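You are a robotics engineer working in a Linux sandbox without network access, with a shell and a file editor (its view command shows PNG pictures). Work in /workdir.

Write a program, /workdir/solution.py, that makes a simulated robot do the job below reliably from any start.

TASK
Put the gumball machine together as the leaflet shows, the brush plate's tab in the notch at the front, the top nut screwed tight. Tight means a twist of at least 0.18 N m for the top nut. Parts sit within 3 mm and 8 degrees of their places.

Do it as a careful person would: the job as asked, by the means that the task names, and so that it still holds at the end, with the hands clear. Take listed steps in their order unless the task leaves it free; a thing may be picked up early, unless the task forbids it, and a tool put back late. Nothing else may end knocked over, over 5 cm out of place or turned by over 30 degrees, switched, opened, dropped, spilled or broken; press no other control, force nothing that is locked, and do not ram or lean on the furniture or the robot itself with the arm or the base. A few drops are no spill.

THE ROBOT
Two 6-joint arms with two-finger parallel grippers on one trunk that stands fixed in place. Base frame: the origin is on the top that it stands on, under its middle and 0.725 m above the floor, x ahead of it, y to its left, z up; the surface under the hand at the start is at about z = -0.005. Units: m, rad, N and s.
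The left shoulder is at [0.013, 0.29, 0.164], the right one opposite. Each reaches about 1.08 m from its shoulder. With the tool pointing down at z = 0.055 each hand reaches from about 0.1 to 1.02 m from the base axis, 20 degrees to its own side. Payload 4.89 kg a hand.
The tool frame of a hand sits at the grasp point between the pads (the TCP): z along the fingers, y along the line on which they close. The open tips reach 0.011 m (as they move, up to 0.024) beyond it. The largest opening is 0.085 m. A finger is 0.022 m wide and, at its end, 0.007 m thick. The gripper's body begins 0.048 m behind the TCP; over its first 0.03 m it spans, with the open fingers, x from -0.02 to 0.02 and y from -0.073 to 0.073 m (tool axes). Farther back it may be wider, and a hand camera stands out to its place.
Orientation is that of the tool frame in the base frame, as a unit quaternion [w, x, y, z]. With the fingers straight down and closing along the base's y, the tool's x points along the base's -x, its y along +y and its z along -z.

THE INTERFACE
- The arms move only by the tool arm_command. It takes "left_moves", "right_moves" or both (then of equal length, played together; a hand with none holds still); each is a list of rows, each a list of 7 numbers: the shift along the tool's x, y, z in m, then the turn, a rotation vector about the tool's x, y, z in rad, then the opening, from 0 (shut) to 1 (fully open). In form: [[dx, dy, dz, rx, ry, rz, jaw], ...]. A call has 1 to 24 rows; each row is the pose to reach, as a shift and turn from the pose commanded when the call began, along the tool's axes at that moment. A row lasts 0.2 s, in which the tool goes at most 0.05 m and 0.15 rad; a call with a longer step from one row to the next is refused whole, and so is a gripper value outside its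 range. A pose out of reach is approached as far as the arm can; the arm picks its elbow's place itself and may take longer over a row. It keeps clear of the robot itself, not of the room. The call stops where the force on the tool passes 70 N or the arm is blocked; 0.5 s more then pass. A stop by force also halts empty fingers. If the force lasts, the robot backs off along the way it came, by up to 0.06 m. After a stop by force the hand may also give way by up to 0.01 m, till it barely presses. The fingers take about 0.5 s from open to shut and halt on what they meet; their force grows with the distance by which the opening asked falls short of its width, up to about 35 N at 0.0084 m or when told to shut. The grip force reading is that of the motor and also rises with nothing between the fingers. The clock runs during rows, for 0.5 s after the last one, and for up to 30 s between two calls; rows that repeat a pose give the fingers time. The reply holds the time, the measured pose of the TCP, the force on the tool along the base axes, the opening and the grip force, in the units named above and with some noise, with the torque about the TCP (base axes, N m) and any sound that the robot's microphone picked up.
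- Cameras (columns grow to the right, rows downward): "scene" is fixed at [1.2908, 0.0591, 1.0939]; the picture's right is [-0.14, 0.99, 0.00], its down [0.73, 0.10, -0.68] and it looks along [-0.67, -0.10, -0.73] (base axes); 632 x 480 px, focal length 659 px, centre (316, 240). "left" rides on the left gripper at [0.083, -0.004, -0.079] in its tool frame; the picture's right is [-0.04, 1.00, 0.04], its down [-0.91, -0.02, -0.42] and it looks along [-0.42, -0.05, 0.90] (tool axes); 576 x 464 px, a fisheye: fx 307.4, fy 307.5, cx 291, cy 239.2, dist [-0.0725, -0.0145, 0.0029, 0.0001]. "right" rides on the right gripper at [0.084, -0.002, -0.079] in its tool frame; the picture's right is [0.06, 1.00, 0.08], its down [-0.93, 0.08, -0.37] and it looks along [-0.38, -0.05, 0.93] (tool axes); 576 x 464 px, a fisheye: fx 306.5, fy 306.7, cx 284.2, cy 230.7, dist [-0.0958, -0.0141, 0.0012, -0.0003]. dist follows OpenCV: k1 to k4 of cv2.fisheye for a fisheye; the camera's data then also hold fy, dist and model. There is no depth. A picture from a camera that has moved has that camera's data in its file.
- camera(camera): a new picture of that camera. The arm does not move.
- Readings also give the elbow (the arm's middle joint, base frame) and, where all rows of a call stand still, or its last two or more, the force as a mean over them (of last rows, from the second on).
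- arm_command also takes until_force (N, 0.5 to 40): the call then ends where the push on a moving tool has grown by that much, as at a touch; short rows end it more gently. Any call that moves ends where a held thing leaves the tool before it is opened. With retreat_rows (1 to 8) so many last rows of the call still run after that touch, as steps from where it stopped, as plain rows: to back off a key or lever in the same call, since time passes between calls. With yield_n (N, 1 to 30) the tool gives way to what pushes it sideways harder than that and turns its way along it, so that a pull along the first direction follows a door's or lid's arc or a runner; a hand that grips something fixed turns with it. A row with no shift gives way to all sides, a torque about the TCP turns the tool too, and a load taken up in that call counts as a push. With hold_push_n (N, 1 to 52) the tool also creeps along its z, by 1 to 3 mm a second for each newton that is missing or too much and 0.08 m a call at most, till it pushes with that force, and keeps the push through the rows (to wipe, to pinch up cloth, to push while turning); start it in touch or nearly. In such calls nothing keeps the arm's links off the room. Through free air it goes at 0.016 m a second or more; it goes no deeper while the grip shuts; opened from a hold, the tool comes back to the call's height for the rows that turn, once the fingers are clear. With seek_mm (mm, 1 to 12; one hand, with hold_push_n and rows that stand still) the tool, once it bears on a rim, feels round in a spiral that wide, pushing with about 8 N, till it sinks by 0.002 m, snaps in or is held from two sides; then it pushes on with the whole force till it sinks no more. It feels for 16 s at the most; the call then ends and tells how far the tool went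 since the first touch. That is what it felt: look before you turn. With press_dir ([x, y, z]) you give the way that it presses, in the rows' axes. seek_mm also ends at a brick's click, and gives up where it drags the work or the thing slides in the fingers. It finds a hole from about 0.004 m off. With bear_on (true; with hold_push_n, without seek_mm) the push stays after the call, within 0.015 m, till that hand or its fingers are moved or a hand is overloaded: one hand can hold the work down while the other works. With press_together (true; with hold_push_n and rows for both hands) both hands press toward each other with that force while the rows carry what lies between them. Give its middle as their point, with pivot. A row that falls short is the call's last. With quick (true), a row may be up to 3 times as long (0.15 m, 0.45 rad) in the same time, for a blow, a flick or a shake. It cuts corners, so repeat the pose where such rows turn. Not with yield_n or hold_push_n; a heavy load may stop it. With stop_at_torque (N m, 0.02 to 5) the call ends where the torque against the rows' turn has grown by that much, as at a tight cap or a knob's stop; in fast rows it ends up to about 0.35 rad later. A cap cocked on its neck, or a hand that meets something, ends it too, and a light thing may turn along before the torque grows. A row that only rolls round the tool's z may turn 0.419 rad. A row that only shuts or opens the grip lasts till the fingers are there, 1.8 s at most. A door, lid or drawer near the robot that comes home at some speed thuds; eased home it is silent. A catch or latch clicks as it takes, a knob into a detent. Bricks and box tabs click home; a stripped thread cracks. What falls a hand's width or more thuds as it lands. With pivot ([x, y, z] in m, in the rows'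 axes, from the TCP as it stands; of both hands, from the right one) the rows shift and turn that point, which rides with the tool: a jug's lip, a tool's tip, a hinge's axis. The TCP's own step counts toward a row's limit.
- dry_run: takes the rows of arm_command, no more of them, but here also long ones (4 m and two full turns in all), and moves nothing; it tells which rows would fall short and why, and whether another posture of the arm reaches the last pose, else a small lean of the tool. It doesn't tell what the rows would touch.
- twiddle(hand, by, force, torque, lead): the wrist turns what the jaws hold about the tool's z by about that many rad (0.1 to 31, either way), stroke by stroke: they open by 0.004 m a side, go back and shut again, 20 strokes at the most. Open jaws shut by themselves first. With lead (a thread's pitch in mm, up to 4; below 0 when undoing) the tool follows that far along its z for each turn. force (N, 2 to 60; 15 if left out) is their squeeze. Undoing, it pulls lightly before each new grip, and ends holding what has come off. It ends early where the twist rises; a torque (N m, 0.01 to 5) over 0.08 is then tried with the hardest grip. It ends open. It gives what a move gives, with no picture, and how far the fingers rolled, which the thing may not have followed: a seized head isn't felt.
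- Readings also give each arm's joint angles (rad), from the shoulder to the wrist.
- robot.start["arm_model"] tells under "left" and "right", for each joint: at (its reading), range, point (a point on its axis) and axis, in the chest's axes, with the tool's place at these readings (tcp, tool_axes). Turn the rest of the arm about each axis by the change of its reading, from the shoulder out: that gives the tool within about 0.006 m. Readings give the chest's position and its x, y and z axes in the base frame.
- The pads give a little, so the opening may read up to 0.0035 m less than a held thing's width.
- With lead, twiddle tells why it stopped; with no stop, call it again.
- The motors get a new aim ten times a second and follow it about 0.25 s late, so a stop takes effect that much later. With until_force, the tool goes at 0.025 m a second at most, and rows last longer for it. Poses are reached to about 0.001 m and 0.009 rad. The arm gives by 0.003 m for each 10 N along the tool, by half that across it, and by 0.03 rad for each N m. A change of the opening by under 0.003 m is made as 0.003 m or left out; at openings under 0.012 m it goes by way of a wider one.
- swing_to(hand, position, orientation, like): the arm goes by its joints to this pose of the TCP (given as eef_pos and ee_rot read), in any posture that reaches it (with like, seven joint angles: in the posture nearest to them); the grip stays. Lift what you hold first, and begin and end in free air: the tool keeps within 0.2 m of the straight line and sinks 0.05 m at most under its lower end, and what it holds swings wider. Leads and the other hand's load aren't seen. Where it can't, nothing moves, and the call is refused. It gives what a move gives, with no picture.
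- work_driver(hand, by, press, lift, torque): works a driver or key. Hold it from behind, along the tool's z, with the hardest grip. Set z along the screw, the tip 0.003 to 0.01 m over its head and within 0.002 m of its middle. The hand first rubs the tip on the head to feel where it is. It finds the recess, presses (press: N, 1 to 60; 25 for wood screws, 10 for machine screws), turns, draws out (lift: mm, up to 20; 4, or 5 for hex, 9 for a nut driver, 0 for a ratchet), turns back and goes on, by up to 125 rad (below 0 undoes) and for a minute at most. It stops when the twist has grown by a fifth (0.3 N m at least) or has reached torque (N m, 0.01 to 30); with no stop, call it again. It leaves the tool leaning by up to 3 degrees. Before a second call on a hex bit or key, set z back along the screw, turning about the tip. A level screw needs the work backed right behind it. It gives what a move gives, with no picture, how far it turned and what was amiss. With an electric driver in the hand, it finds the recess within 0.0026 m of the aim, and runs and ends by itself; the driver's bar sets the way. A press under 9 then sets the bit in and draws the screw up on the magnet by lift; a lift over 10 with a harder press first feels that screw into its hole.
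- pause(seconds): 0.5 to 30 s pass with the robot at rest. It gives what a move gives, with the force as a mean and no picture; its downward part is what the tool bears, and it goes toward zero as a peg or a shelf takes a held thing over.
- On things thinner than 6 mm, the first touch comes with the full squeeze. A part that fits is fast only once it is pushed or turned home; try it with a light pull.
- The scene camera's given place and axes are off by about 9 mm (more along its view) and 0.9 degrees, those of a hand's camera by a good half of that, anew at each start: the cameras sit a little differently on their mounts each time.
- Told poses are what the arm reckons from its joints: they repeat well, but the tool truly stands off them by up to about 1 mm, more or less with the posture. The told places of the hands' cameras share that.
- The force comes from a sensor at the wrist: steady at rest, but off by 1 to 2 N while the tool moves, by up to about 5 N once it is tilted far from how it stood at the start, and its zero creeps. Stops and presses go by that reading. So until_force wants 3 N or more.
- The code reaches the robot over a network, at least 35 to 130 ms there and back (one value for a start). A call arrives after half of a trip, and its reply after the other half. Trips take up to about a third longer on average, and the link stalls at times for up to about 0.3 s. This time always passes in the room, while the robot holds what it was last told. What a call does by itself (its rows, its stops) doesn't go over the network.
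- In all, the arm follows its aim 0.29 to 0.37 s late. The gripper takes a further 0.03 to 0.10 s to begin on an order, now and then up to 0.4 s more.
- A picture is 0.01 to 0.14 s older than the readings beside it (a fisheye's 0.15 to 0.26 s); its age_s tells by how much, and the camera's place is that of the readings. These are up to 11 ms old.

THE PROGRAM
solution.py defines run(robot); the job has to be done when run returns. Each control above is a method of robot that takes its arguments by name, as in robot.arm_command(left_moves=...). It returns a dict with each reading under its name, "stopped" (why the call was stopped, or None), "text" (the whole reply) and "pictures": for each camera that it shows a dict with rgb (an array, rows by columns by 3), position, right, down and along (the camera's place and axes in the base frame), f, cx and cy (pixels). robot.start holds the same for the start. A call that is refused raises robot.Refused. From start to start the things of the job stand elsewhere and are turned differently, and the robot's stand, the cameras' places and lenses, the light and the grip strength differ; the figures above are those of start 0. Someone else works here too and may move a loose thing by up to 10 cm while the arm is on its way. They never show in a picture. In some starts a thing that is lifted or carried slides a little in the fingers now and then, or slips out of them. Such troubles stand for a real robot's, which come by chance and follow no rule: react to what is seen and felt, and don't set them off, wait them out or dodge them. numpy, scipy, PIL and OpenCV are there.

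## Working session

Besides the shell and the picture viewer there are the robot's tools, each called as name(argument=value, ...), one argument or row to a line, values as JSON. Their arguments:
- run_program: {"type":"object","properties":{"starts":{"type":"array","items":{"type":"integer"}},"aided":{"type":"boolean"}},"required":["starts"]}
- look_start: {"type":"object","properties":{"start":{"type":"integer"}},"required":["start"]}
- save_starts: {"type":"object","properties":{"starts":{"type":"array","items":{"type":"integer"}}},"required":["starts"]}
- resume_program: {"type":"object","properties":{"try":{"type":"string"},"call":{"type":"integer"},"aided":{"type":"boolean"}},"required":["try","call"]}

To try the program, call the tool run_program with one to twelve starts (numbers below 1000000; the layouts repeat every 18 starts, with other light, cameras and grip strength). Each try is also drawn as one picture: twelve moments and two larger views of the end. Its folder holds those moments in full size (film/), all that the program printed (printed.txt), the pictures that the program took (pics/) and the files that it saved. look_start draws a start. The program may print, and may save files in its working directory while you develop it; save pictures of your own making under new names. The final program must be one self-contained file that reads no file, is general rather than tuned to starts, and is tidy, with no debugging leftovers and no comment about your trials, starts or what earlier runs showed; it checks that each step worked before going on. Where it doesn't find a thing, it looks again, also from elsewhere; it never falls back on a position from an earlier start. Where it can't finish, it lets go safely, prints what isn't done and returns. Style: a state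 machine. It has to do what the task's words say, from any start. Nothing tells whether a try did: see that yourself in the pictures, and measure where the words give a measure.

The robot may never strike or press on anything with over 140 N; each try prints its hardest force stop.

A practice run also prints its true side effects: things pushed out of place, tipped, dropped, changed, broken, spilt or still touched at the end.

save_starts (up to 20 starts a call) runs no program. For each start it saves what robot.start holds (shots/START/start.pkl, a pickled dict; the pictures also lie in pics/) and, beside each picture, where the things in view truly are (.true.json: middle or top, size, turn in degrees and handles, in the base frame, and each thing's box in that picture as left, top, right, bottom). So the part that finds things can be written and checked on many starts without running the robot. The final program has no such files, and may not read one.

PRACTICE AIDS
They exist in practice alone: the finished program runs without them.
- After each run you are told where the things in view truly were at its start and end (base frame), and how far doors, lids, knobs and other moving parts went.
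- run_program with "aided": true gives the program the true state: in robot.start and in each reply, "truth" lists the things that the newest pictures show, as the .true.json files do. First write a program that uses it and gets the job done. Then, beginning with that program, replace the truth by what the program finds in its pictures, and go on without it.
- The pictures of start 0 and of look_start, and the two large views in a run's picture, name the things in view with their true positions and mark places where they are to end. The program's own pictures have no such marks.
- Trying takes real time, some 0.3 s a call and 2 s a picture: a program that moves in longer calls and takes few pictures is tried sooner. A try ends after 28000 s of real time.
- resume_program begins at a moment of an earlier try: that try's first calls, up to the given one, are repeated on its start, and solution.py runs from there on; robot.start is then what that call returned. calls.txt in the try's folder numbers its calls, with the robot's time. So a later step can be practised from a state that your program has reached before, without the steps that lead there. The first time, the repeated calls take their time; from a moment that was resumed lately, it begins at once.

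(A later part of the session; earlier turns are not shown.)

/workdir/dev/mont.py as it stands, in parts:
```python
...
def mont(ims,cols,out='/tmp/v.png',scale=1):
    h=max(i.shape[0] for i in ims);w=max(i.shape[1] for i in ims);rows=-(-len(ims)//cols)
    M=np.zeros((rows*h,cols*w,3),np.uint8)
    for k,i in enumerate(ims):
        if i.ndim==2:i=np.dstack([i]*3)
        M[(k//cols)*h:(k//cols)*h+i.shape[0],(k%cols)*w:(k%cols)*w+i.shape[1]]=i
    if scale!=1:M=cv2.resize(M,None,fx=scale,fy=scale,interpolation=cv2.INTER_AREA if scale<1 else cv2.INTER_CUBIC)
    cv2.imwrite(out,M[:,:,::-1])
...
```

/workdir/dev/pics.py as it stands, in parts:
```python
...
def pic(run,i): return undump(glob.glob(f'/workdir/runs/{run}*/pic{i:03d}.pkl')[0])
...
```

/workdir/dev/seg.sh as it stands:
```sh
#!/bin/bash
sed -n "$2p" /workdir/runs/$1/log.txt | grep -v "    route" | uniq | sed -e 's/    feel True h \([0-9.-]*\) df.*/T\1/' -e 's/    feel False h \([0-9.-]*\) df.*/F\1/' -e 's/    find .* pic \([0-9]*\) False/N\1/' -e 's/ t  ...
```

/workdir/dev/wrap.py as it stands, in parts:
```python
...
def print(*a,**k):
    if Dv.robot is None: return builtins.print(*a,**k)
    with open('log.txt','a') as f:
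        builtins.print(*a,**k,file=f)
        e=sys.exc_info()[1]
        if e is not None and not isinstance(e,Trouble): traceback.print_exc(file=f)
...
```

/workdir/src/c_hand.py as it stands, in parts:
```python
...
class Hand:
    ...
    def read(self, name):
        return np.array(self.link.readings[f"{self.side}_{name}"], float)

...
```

View /workdir/runs/064_start406/film.png

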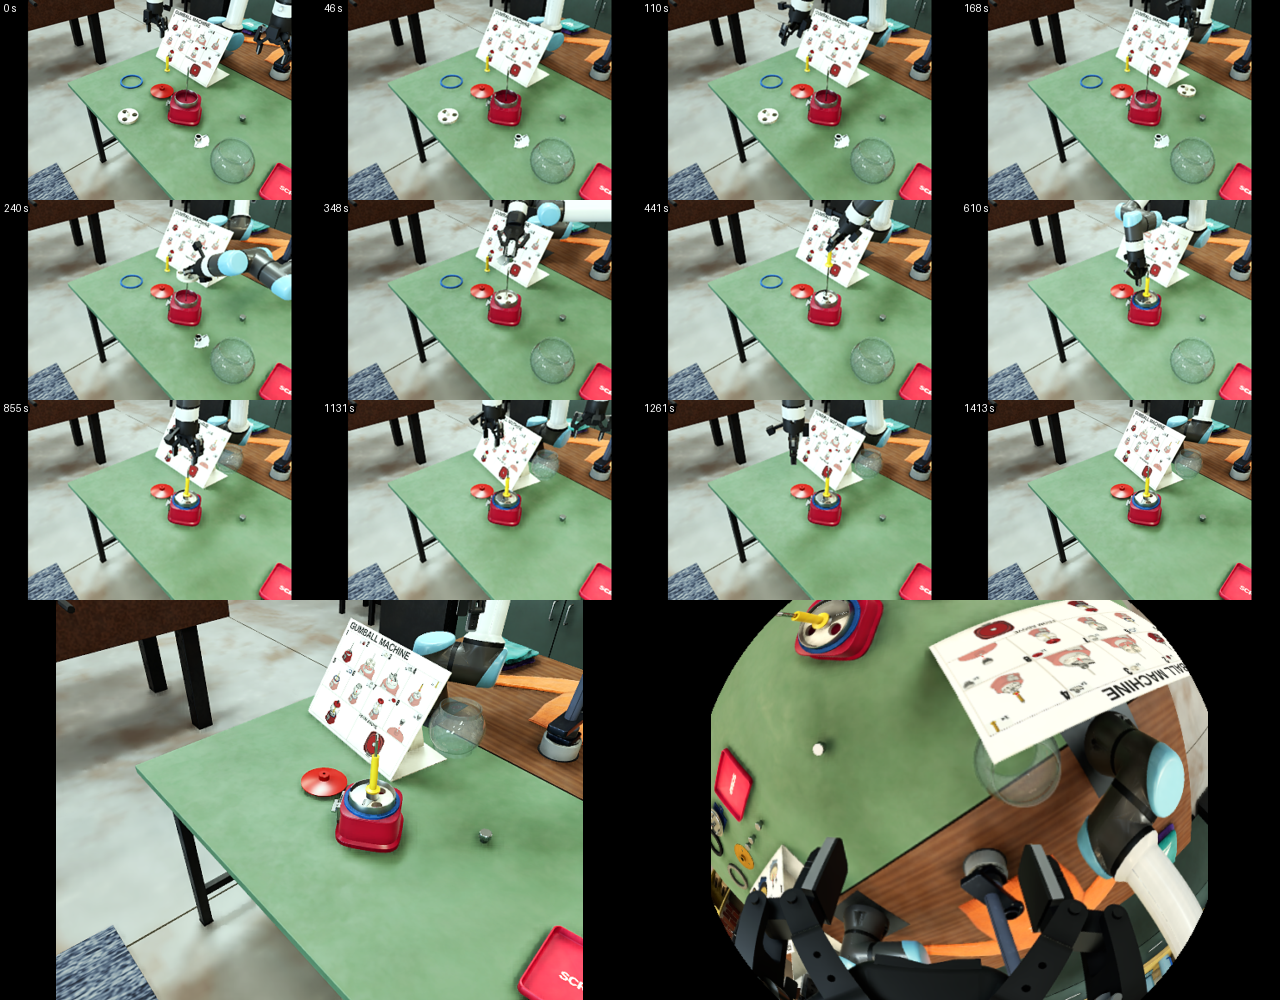

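```bash
cd /workdir && cat > /tmp/t.py <<'EOF'
exec(open('/workdir/dev/pics.py').read())
for i in range(95,150):
    try: p=pic('064_start406',i)
    except IndexError: break
    T=[(t['centre'],t['tilt']) for t in p['readings'].get('truth',[]) if t['name']=='globe']
    if T: print(i,T)
mont([pic('064_start404',i)['view'].rgb for i in (55,56,60)]+[pic('064_start406',i)['view'].rgb for i in (78,81,95)],3,scale=.9)
EOF
rm -f /tmp/v.png; python /tmp/t.py; grep -A24 -E '^--- (336|337|338) ' runs/064_start406/replies.txt | grep -E "^---|left_(eef|force|width|grasp|moment)|stopped|heard"
```

```text
95 [([0.156, 0.269, 0.076], 73)]
116 [([0.187, -0.23, 0.068], 176)]
117 [([0.207, -0.222, 0.065], 180)]
122 [([0.219, -0.223, 0.065], 180)]
136 [([0.209, -0.221, 0.065], 180)]
--- 336 arm_command {}
left_eef_pos: [0.0726, 0.2262, 0.1119]
left_force: [-1.4, 1.0, -0.2]
left_moment: [-0.08, -0.14, 0.0]
left_width: 0.0032
left_grasp_force: 24.5
--- 337 arm_command {}
left_eef_pos: [0.0726, 0.2264, 0.141]
left_force: [-0.1, 0.7, -2.8]
left_moment: [-0.15, 0.09, -0.06]
left_width: 0.0036
left_grasp_force: 24.8
--- 338 arm_command {}
left_eef_pos: [0.1905, -0.0233, 0.2482]
left_force: [0.3, 1.4, 0.4]
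left_moment: [-0.21, 0.06, 0.1]
left_width: 0.0
left_grasp_force: 23.3
stopped in row 23 (left hand): the held thing left the tool; the commanded pose is now the measured one
--- 339 arm_command {}
left_eef_pos: [0.1904, -0.0233, 0.2482]
```

View /tmp/v.png

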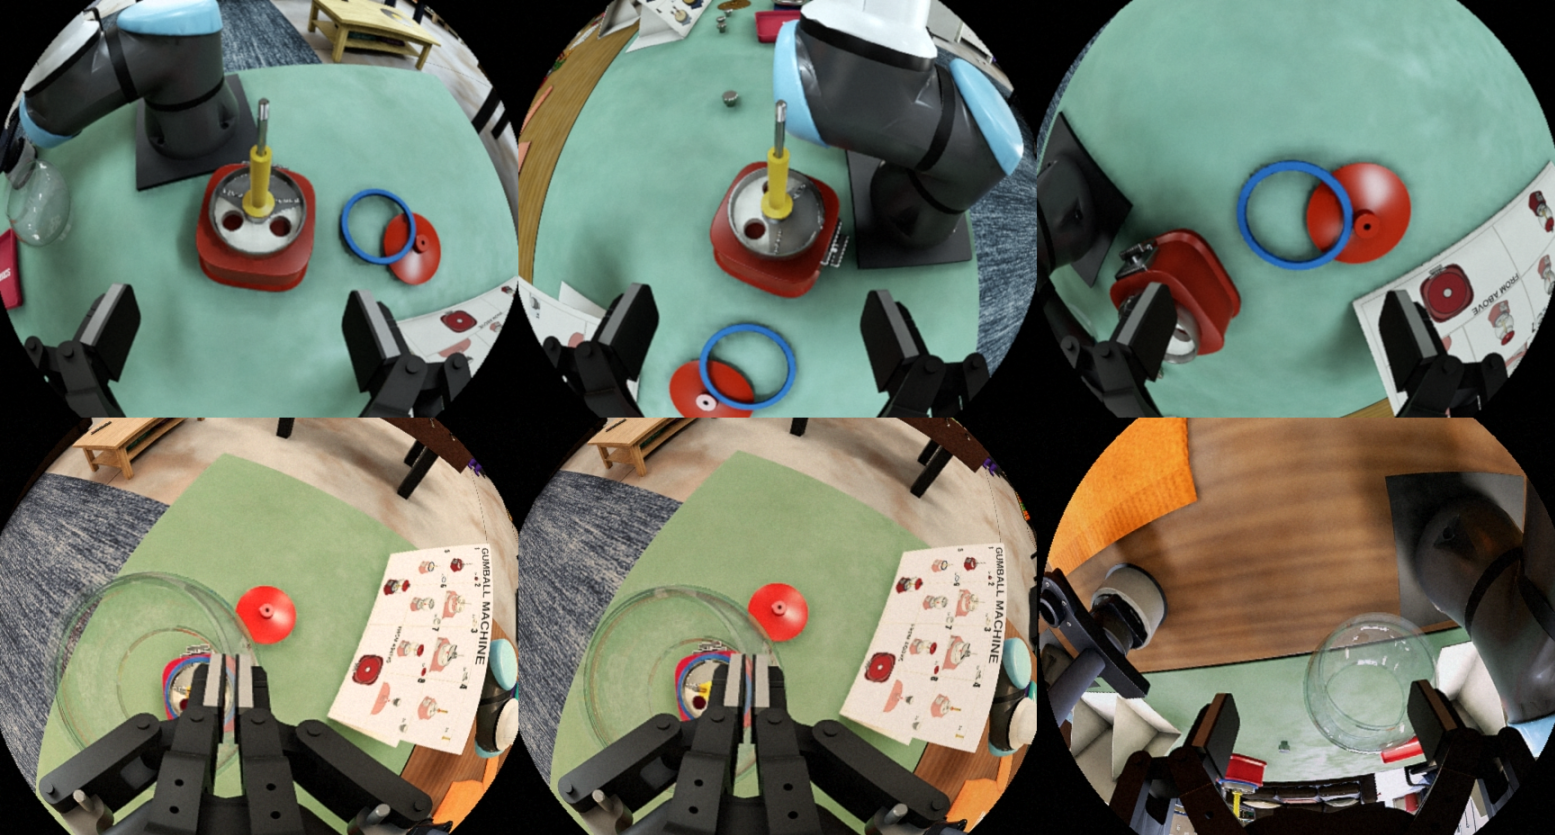

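```bash
cd /workdir && dev/seg.sh 064_start401 1,260 | grep -B7 -E "^([TF][0-9.]+ ){7}" | grep -v "^\[call.*CARRY"; for s in 403 405 408 409; do echo == $s; dev/seg.sh 064_start$s 1,300 | grep -B6 -E "^([TF][0-9.]+ ){10}" ; done; grep -l "machine is not where" runs/*/log.txt runs/*/printed.txt
```

```text
[call 44] 0 AIM
    hold pic 17 agree 0.69 free 0.85 slide [-0.   0.1 -0.1] turn [-0.4 -0.   0.2] true-est [-3.  0. -3.] tall +1 yaw 0
    fit base pic 19 agree 0.77 seen 1.22 shift [ 1.2  0.5 -1.6] yaw -0.5 true-est [-2. -1. -1.] tall +0 yaw 1
    hold pic 20 agree 0.68 free 0.78 slide [ 0. -0.  0.] turn [-0.2  0.   0.1] true-est [-2. -0. -2.] tall +1 yaw -0
[call 51] 0 LOWER
    hold pic 21 agree 0.71 free 0.83 slide [0.1 0.2 0.1] turn [-0.2 -0.   0.2] true-est [-2. -0. -3.] tall +1 yaw 1
T203.2 T203.3 T203.2 T203.0 T202.7 T203.3 T203.3 T203.1 T203.0 F159.7 F115.1 F71.1 T70.2 
--
[call 104] 1 AIM
    SLID pic 29 agree 0.68 free 0.78 slide [ 0.8  0.1 -0. ] turn [-0.5 -3.3 -0.7] true-est [ 1. -0. -2.] tall +1 yaw 0
    fit base pic 31 agree 0.80 seen 1.38 shift [-2.2 -0.3 -2.5] yaw -0.7 true-est [ 0. -0.  0.] tall +0 yaw 0
    hold pic 32 agree 0.68 free 0.76 slide [-0.1  0.1 -0.1] turn [-0.1  0.   0.1] true-est [ 1. -1. -3.] tall +5 yaw 0
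[call 111] 1 LOWER
    hold pic 33 agree 0.67 free 0.78 slide [0.2 0.  0.2] turn [ 0. -0. -0.] true-est [ 1. -0. -2.] tall +5 yaw 0
F185.3 F140.8 F95.6 T90.2 T87.8 T86.7 T86.4 T86.2 T86.5 T86.7 T88.5 T88.0 T87.3 T85.8 T85.6 T85.0 T84.6 T83.3 
--
    fit base pic 55 agree 0.72 seen 1.38 shift [ 0.6 -0.5 -1.2] yaw 0.3 true-est [-2.  1. -1.] tall +0 yaw -0
    hold pic 56 agree 0.73 free 0.80 slide [0.1 0.4 0.1] turn [ 0.  0. -0.] true-est [-3.  2. -2.] tall +1
[call 214] 3 LOWER
    hold pic 57 agree 0.66 free 0.77 slide [-0.1 -0.2 -0.2] turn [-0.  0.  0.] true-est [-2.  1. -2.] tall +1
T89.7 
[call 219] 3 RELEASE
[call 222] 3 PRESS
F90.8 F82.7 F77.5 T77.2 T77.9 T77.3 T77.4 T77.2 
--
[call 360] 6 AIM
    hold pic 93 agree 0.90 free 0.91 slide [ 0.4  0.  -0. ] turn [ 0. -0. -0.] true-est [ 3. -2. -3.] tall -0
    fit lid pic 95 agree 0.73 seen 1.98 shift [-3.  -1.3 -1.9] yaw 0.0 true-est [ 0. -0. -0.] tall +0
    hold pic 96 agree 0.89 free 0.90 slide [-0.4 -0.1  0. ] turn [ 0.  0. -0.] true-est [ 2. -2. -3.] tall +1
[call 367] 6 LOWER
    hold pic 97 agree 0.90 free 0.95 slide [ 0.3 -0.  -0. ] turn [-0. -0.  0.] true-est [ 3. -2. -3.] tall -0
T228.1 T228.0 T228.1 T227.9 T226.9 T227.9 T227.7 T227.8 T227.8 T226.5 T223.9 
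--
[call 394] 6 RETRY
[call 395] 6 AIM
    SLID pic 98 agree 0.80 free 0.82 slide [-0.8  0.1  0.8] turn [1.4 7.5 0. ] true-est [-2. -0. -2.] tall +4
    fit lid pic 100 agree 0.77 seen 2.00 shift [ 0.9  0.1 -1.8] yaw 0.0 true-est [ 1.  1. -0.] tall +0
    hold pic 101 agree 0.78 free 0.87 slide [ 0.3 -0.4 -0. ] turn [ 0. -0.  0.] true-est [ 2. -1. -1.] tall +1
[call 402] 6 LOWER
    hold pic 102 agree 0.91 free 0.96 slide [ 0.5  0.1 -0.1] turn [-0. -0. -0.] true-est [ 2. -1. -1.] tall -0
T227.0 T226.9 T226.9 T226.9 T226.9 T226.7 T226.7 T226.7 T226.6 T226.6 T225.6 T225.1 T226.6 T226.7 T226.5 T226.5 T226.4 T226.2 T226.5 T226.6 T226.6 T226.0 T221.7 
== 403
[call 300] 6 AIM
    SLID pic 88 agree 0.83 free 0.83 slide [ 1.1  0.1 -1.6] turn [ 2.  -6.2 -0.1] true-est [-1.  0. -1.] tall -0
    fit lid pic 90 agree 0.81 seen 2.00 shift [-0.4  0.4  0.2] yaw 0.0 true-est [ 0.  1. -1.] tall -1
    hold pic 91 agree 0.61 free 0.69 slide [-0.1 -0.1 -0. ] turn [-0. -0.  0.] true-est [-0. -0. -2.] tall +4
[call 307] 6 LOWER
    hold pic 92 agree 0.63 free 0.67 slide [ 0.1 -0.1  0. ] turn [-0. -0.  0.] true-est [-1.  1. -1.] tall +4
T225.8 T224.4 T225.8 T225.9 T224.7 T227.7 T227.7 T227.4 T225.7 T224.9 T224.8 T227.6 T227.7 T227.8 T227.6 T227.7 T227.6 T227.6 T224.9 T226.0 T225.0 T226.3 T227.6 T227.6 T227.6 T227.6 T227.6 T227.7 T227.8 T227.7 T227.5 T227.6 
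--
[call 374] 6 AIM
    hold pic 93 agree 0.56 free 0.65 slide [1.  0.2 0.1] turn [ 0.  0. -0.] true-est [-0.  1. -2.] tall +2
    fit lid pic 95 agree 0.81 seen 2.00 shift [0.6 1.3 0.3] yaw 0.0 true-est [-1.  0. -1.] tall -1
    hold pic 96 agree 0.58 free 0.68 slide [0.5 0.3 0.1] turn [ 0.  0. -0.] true-est [-0. -0. -2.] tall +2
[call 381] 6 LOWER
    hold pic 97 agree 0.58 free 0.66 slide [-0.4  0.  -0. ] turn [ 0.  0. -0.] true-est [-0.  1. -2.] tall +2
T224.4 T224.6 T224.6 T224.6 T224.6 T224.5 T224.4 T224.7 T224.6 T224.6 T224.7 T224.6 T224.5 T224.6 T224.5 T226.1 T224.8 T224.8 T224.8 T225.0 T225.2 T225.3 T224.9 T224.9 T224.5 T224.3 T224.6 T224.4 T224.8 T224.6 T224.9 T225.0 
== 405
[call 48] 0 AIM
    hold pic 17 agree 0.85 free 0.95 slide [ 0.  -0.3  0. ] turn [-0.2 -0.   0.2] true-est [-1.  1. -4.] tall +0 yaw 1
    fit base pic 19 agree 0.89 seen 1.08 shift [ 1.2 -0.4 -0.6] yaw 1.1 true-est [-1.  0. -3.] tall +2 yaw -1
    hold pic 20 agree 0.84 free 0.94 slide [-0. -0. -0.] turn [-0.1  0.   0.1] true-est [-2.  2. -4.] tall +0 yaw 1
[call 55] 0 LOWER
    hold pic 21 agree 0.91 free 0.96 slide [ 0.1 -0.3  0.1] turn [-0.  0.  0.] true-est [-1.  1. -4.] tall +1 yaw 1
T203.7 T203.6 T203.5 T203.7 T203.4 T203.5 T203.5 T203.4 T203.5 T203.7 T203.2 T203.5 T203.2 T203.0 T203.3 F160.8 F115.8 F71.0 T70.5 
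== 408
[call 47] 0 AIM
    hold pic 17 agree 0.75 free 0.79 slide [0.1 0.  0.2] turn [ 0.1  0.  -0. ] true-est [-1. -0.  1.] tall +0 yaw 0
    fit base pic 19 agree 0.81 seen 1.22 shift [ 0.  -0.9 -1.8] yaw 0.1 true-est [1. 1. 2.] tall -2 yaw -0
    hold pic 20 agree 0.74 free 0.78 slide [-0.2  0.1 -0.3] turn [ 0.  0. -0.] true-est [-1.  0.  1.] tall +0 yaw 0
[call 54] 0 LOWER
    hold pic 21 agree 0.76 free 0.81 slide [ 0.  -0.1  0. ] turn [-0.1 -0.   0.1] true-est [-1.  0.  1.] tall +0 yaw 0
T201.5 T201.3 T201.0 T201.4 T201.5 T201.5 T201.5 F158.5 F113.5 T70.0 
--
[call 98] 1 AIM
    hold pic 29 agree 0.61 free 0.70 slide [-0.2 -0.2 -0.2] turn [ 0.6  0.  -0.4] true-est [0. 0. 1.] tall +1 yaw -0
    fit base pic 31 agree 0.78 seen 1.25 shift [ 0.3 -0.7 -1.8] yaw -0.7 true-est [1. 1. 2.] tall -2 yaw 1
    hold pic 32 agree 0.61 free 0.72 slide [0.1 0.  0.1] turn [ 0.2 -0.  -0.1] true-est [1. 0. 1.] tall -0 yaw -1
[call 105] 1 LOWER
    hold pic 33 agree 0.54 free 0.68 slide [-0.3 -0.  -0.5] turn [ 0.2 -0.  -0.1] true-est [1. 0. 1.] tall +1 yaw -1
F186.3 F142.0 F97.2 T94.7 T96.0 T96.0 T91.1 T89.5 T90.6 T89.8 T90.1 T90.0 T90.5 T87.3 T84.8 T84.6 T84.0 
--
[call 283] 4 AIM
    hold pic 70 agree 0.43 free 0.61 slide [ 0.3 -0.5  0. ] turn [ 0.1 -0.4  0.1] true-est [-1. -1. -0.] tall +6
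    fit base pic 72 agree 0.61 seen 1.91 shift [ 0.1 -1.1 -1.3] yaw 0.1 true-est [0. 2. 1.] tall -2 yaw 0
    hold pic 73 agree 0.46 free 0.62 slide [0.1 0.4 0.2] turn [-0.1  0.1 -0.1] true-est [-1. -1.  0.] tall +3
[call 290] 4 LOWER
    hold pic 74 agree 0.33 free 0.41 slide [-0.3 -0.   0.1] turn [-0.3 -0.8 -0.2] true-est [-1. -2.  1.] tall +4
T93.7 T93.8 T93.6 T93.7 T93.6 T93.7 T93.8 T93.6 T93.2 T93.5 T93.6 T93.7 T93.2 T93.5 T93.7 T93.4 T93.7 T93.4 T93.5 T93.4 T78.3 
== 409
[call 85] 1 AIM
    hold pic 29 agree 0.61 free 0.71 slide [ 0.  -0.6  0. ] turn [-0.1  0.   0.1] true-est [ 1.  2. -1.] tall +2 yaw 1
    fit base pic 31 agree 0.79 seen 1.23 shift [-2.7 -0.7 -1.4] yaw -0.1 true-est [ 1.  0. -0.] tall +1 yaw 0
    hold pic 32 agree 0.60 free 0.67 slide [-0.   0.1 -0. ] turn [-0.3  0.   0.3] true-est [ 1.  2. -1.] tall +1 yaw 2
[call 92] 1 LOWER
    hold pic 33 agree 0.63 free 0.70 slide [ 0.1 -0.2  0.1] turn [ 0.2 -0.  -0.1] true-est [ 2.  2. -2.] tall +1 yaw 2
F186.3 F141.5 F96.5 T91.6 T90.3 T90.0 T89.7 T89.6 T88.3 T88.2 T88.3 T89.1 T88.1 T88.8 T89.7 T90.8 T88.9 T88.8 T91.8 T90.2 T90.8 T91.1 T90.5 T90.2 T89.3 T88.9 T88.3 T89.6 T90.3 T90.6 T89.4 T92.0 T92.1 T89.2 T89.2 T89.0 T89.1 T88.1 T88.1 T90.8 T91.0 T91.1 T91.7 
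runs/035_start10/printed.txt
```

```bash
cd /workdir && ls && wc -l src/*.py && cat src/*.py > solution.py && python -c "import ast;ast.parse(open('solution.py').read())" && diff <(cat bak/solution_062.py) solution.py; ls runs | tail -20; df -h . | tail -1
```

```text
bak
dev
pics
runs
shots
solution.py
src
start0
   103 src/a_head.py
   287 src/b_plan.py
   131 src/c_hand.py
   289 src/d_view.py
   351 src/e_parts.py
   216 src/f_find.py
   280 src/g_bench.py
   248 src/h_grips.py
   537 src/i_job.py
  2442 total
1939a1940
> TORQUES = (0.28, 0.28, 0.28, 0.28, 0.25, 0.22, 0.22, 0.2, 0.19, 0.19)   # N m; weak fingers slip at the higher ones
2328c2329
<         for torque in (0.28, 0.28, 0.28, 0.28, 0.25, 0.22, 0.22):
---
>         for torque in TORQUES:
2335c2336
<             tight = tight + 1 if twist_reached(reply["stopped"] or "", torque) > 0.21 else 0
---
>             tight = tight + 1 if twist_reached(reply["stopped"] or "", torque) >= min(torque, 0.22) else 0
062_start308
062_start309
062_start310
062_start313
063_start302
063_start303
063_start310
063_start313
064_start401
064_start402
064_start403
064_start404
064_start405
064_start406
064_start407
064_start408
064_start409
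064_start410
064_start411
064_start412
/dev/vda        252G   16G   67G  19% /
```

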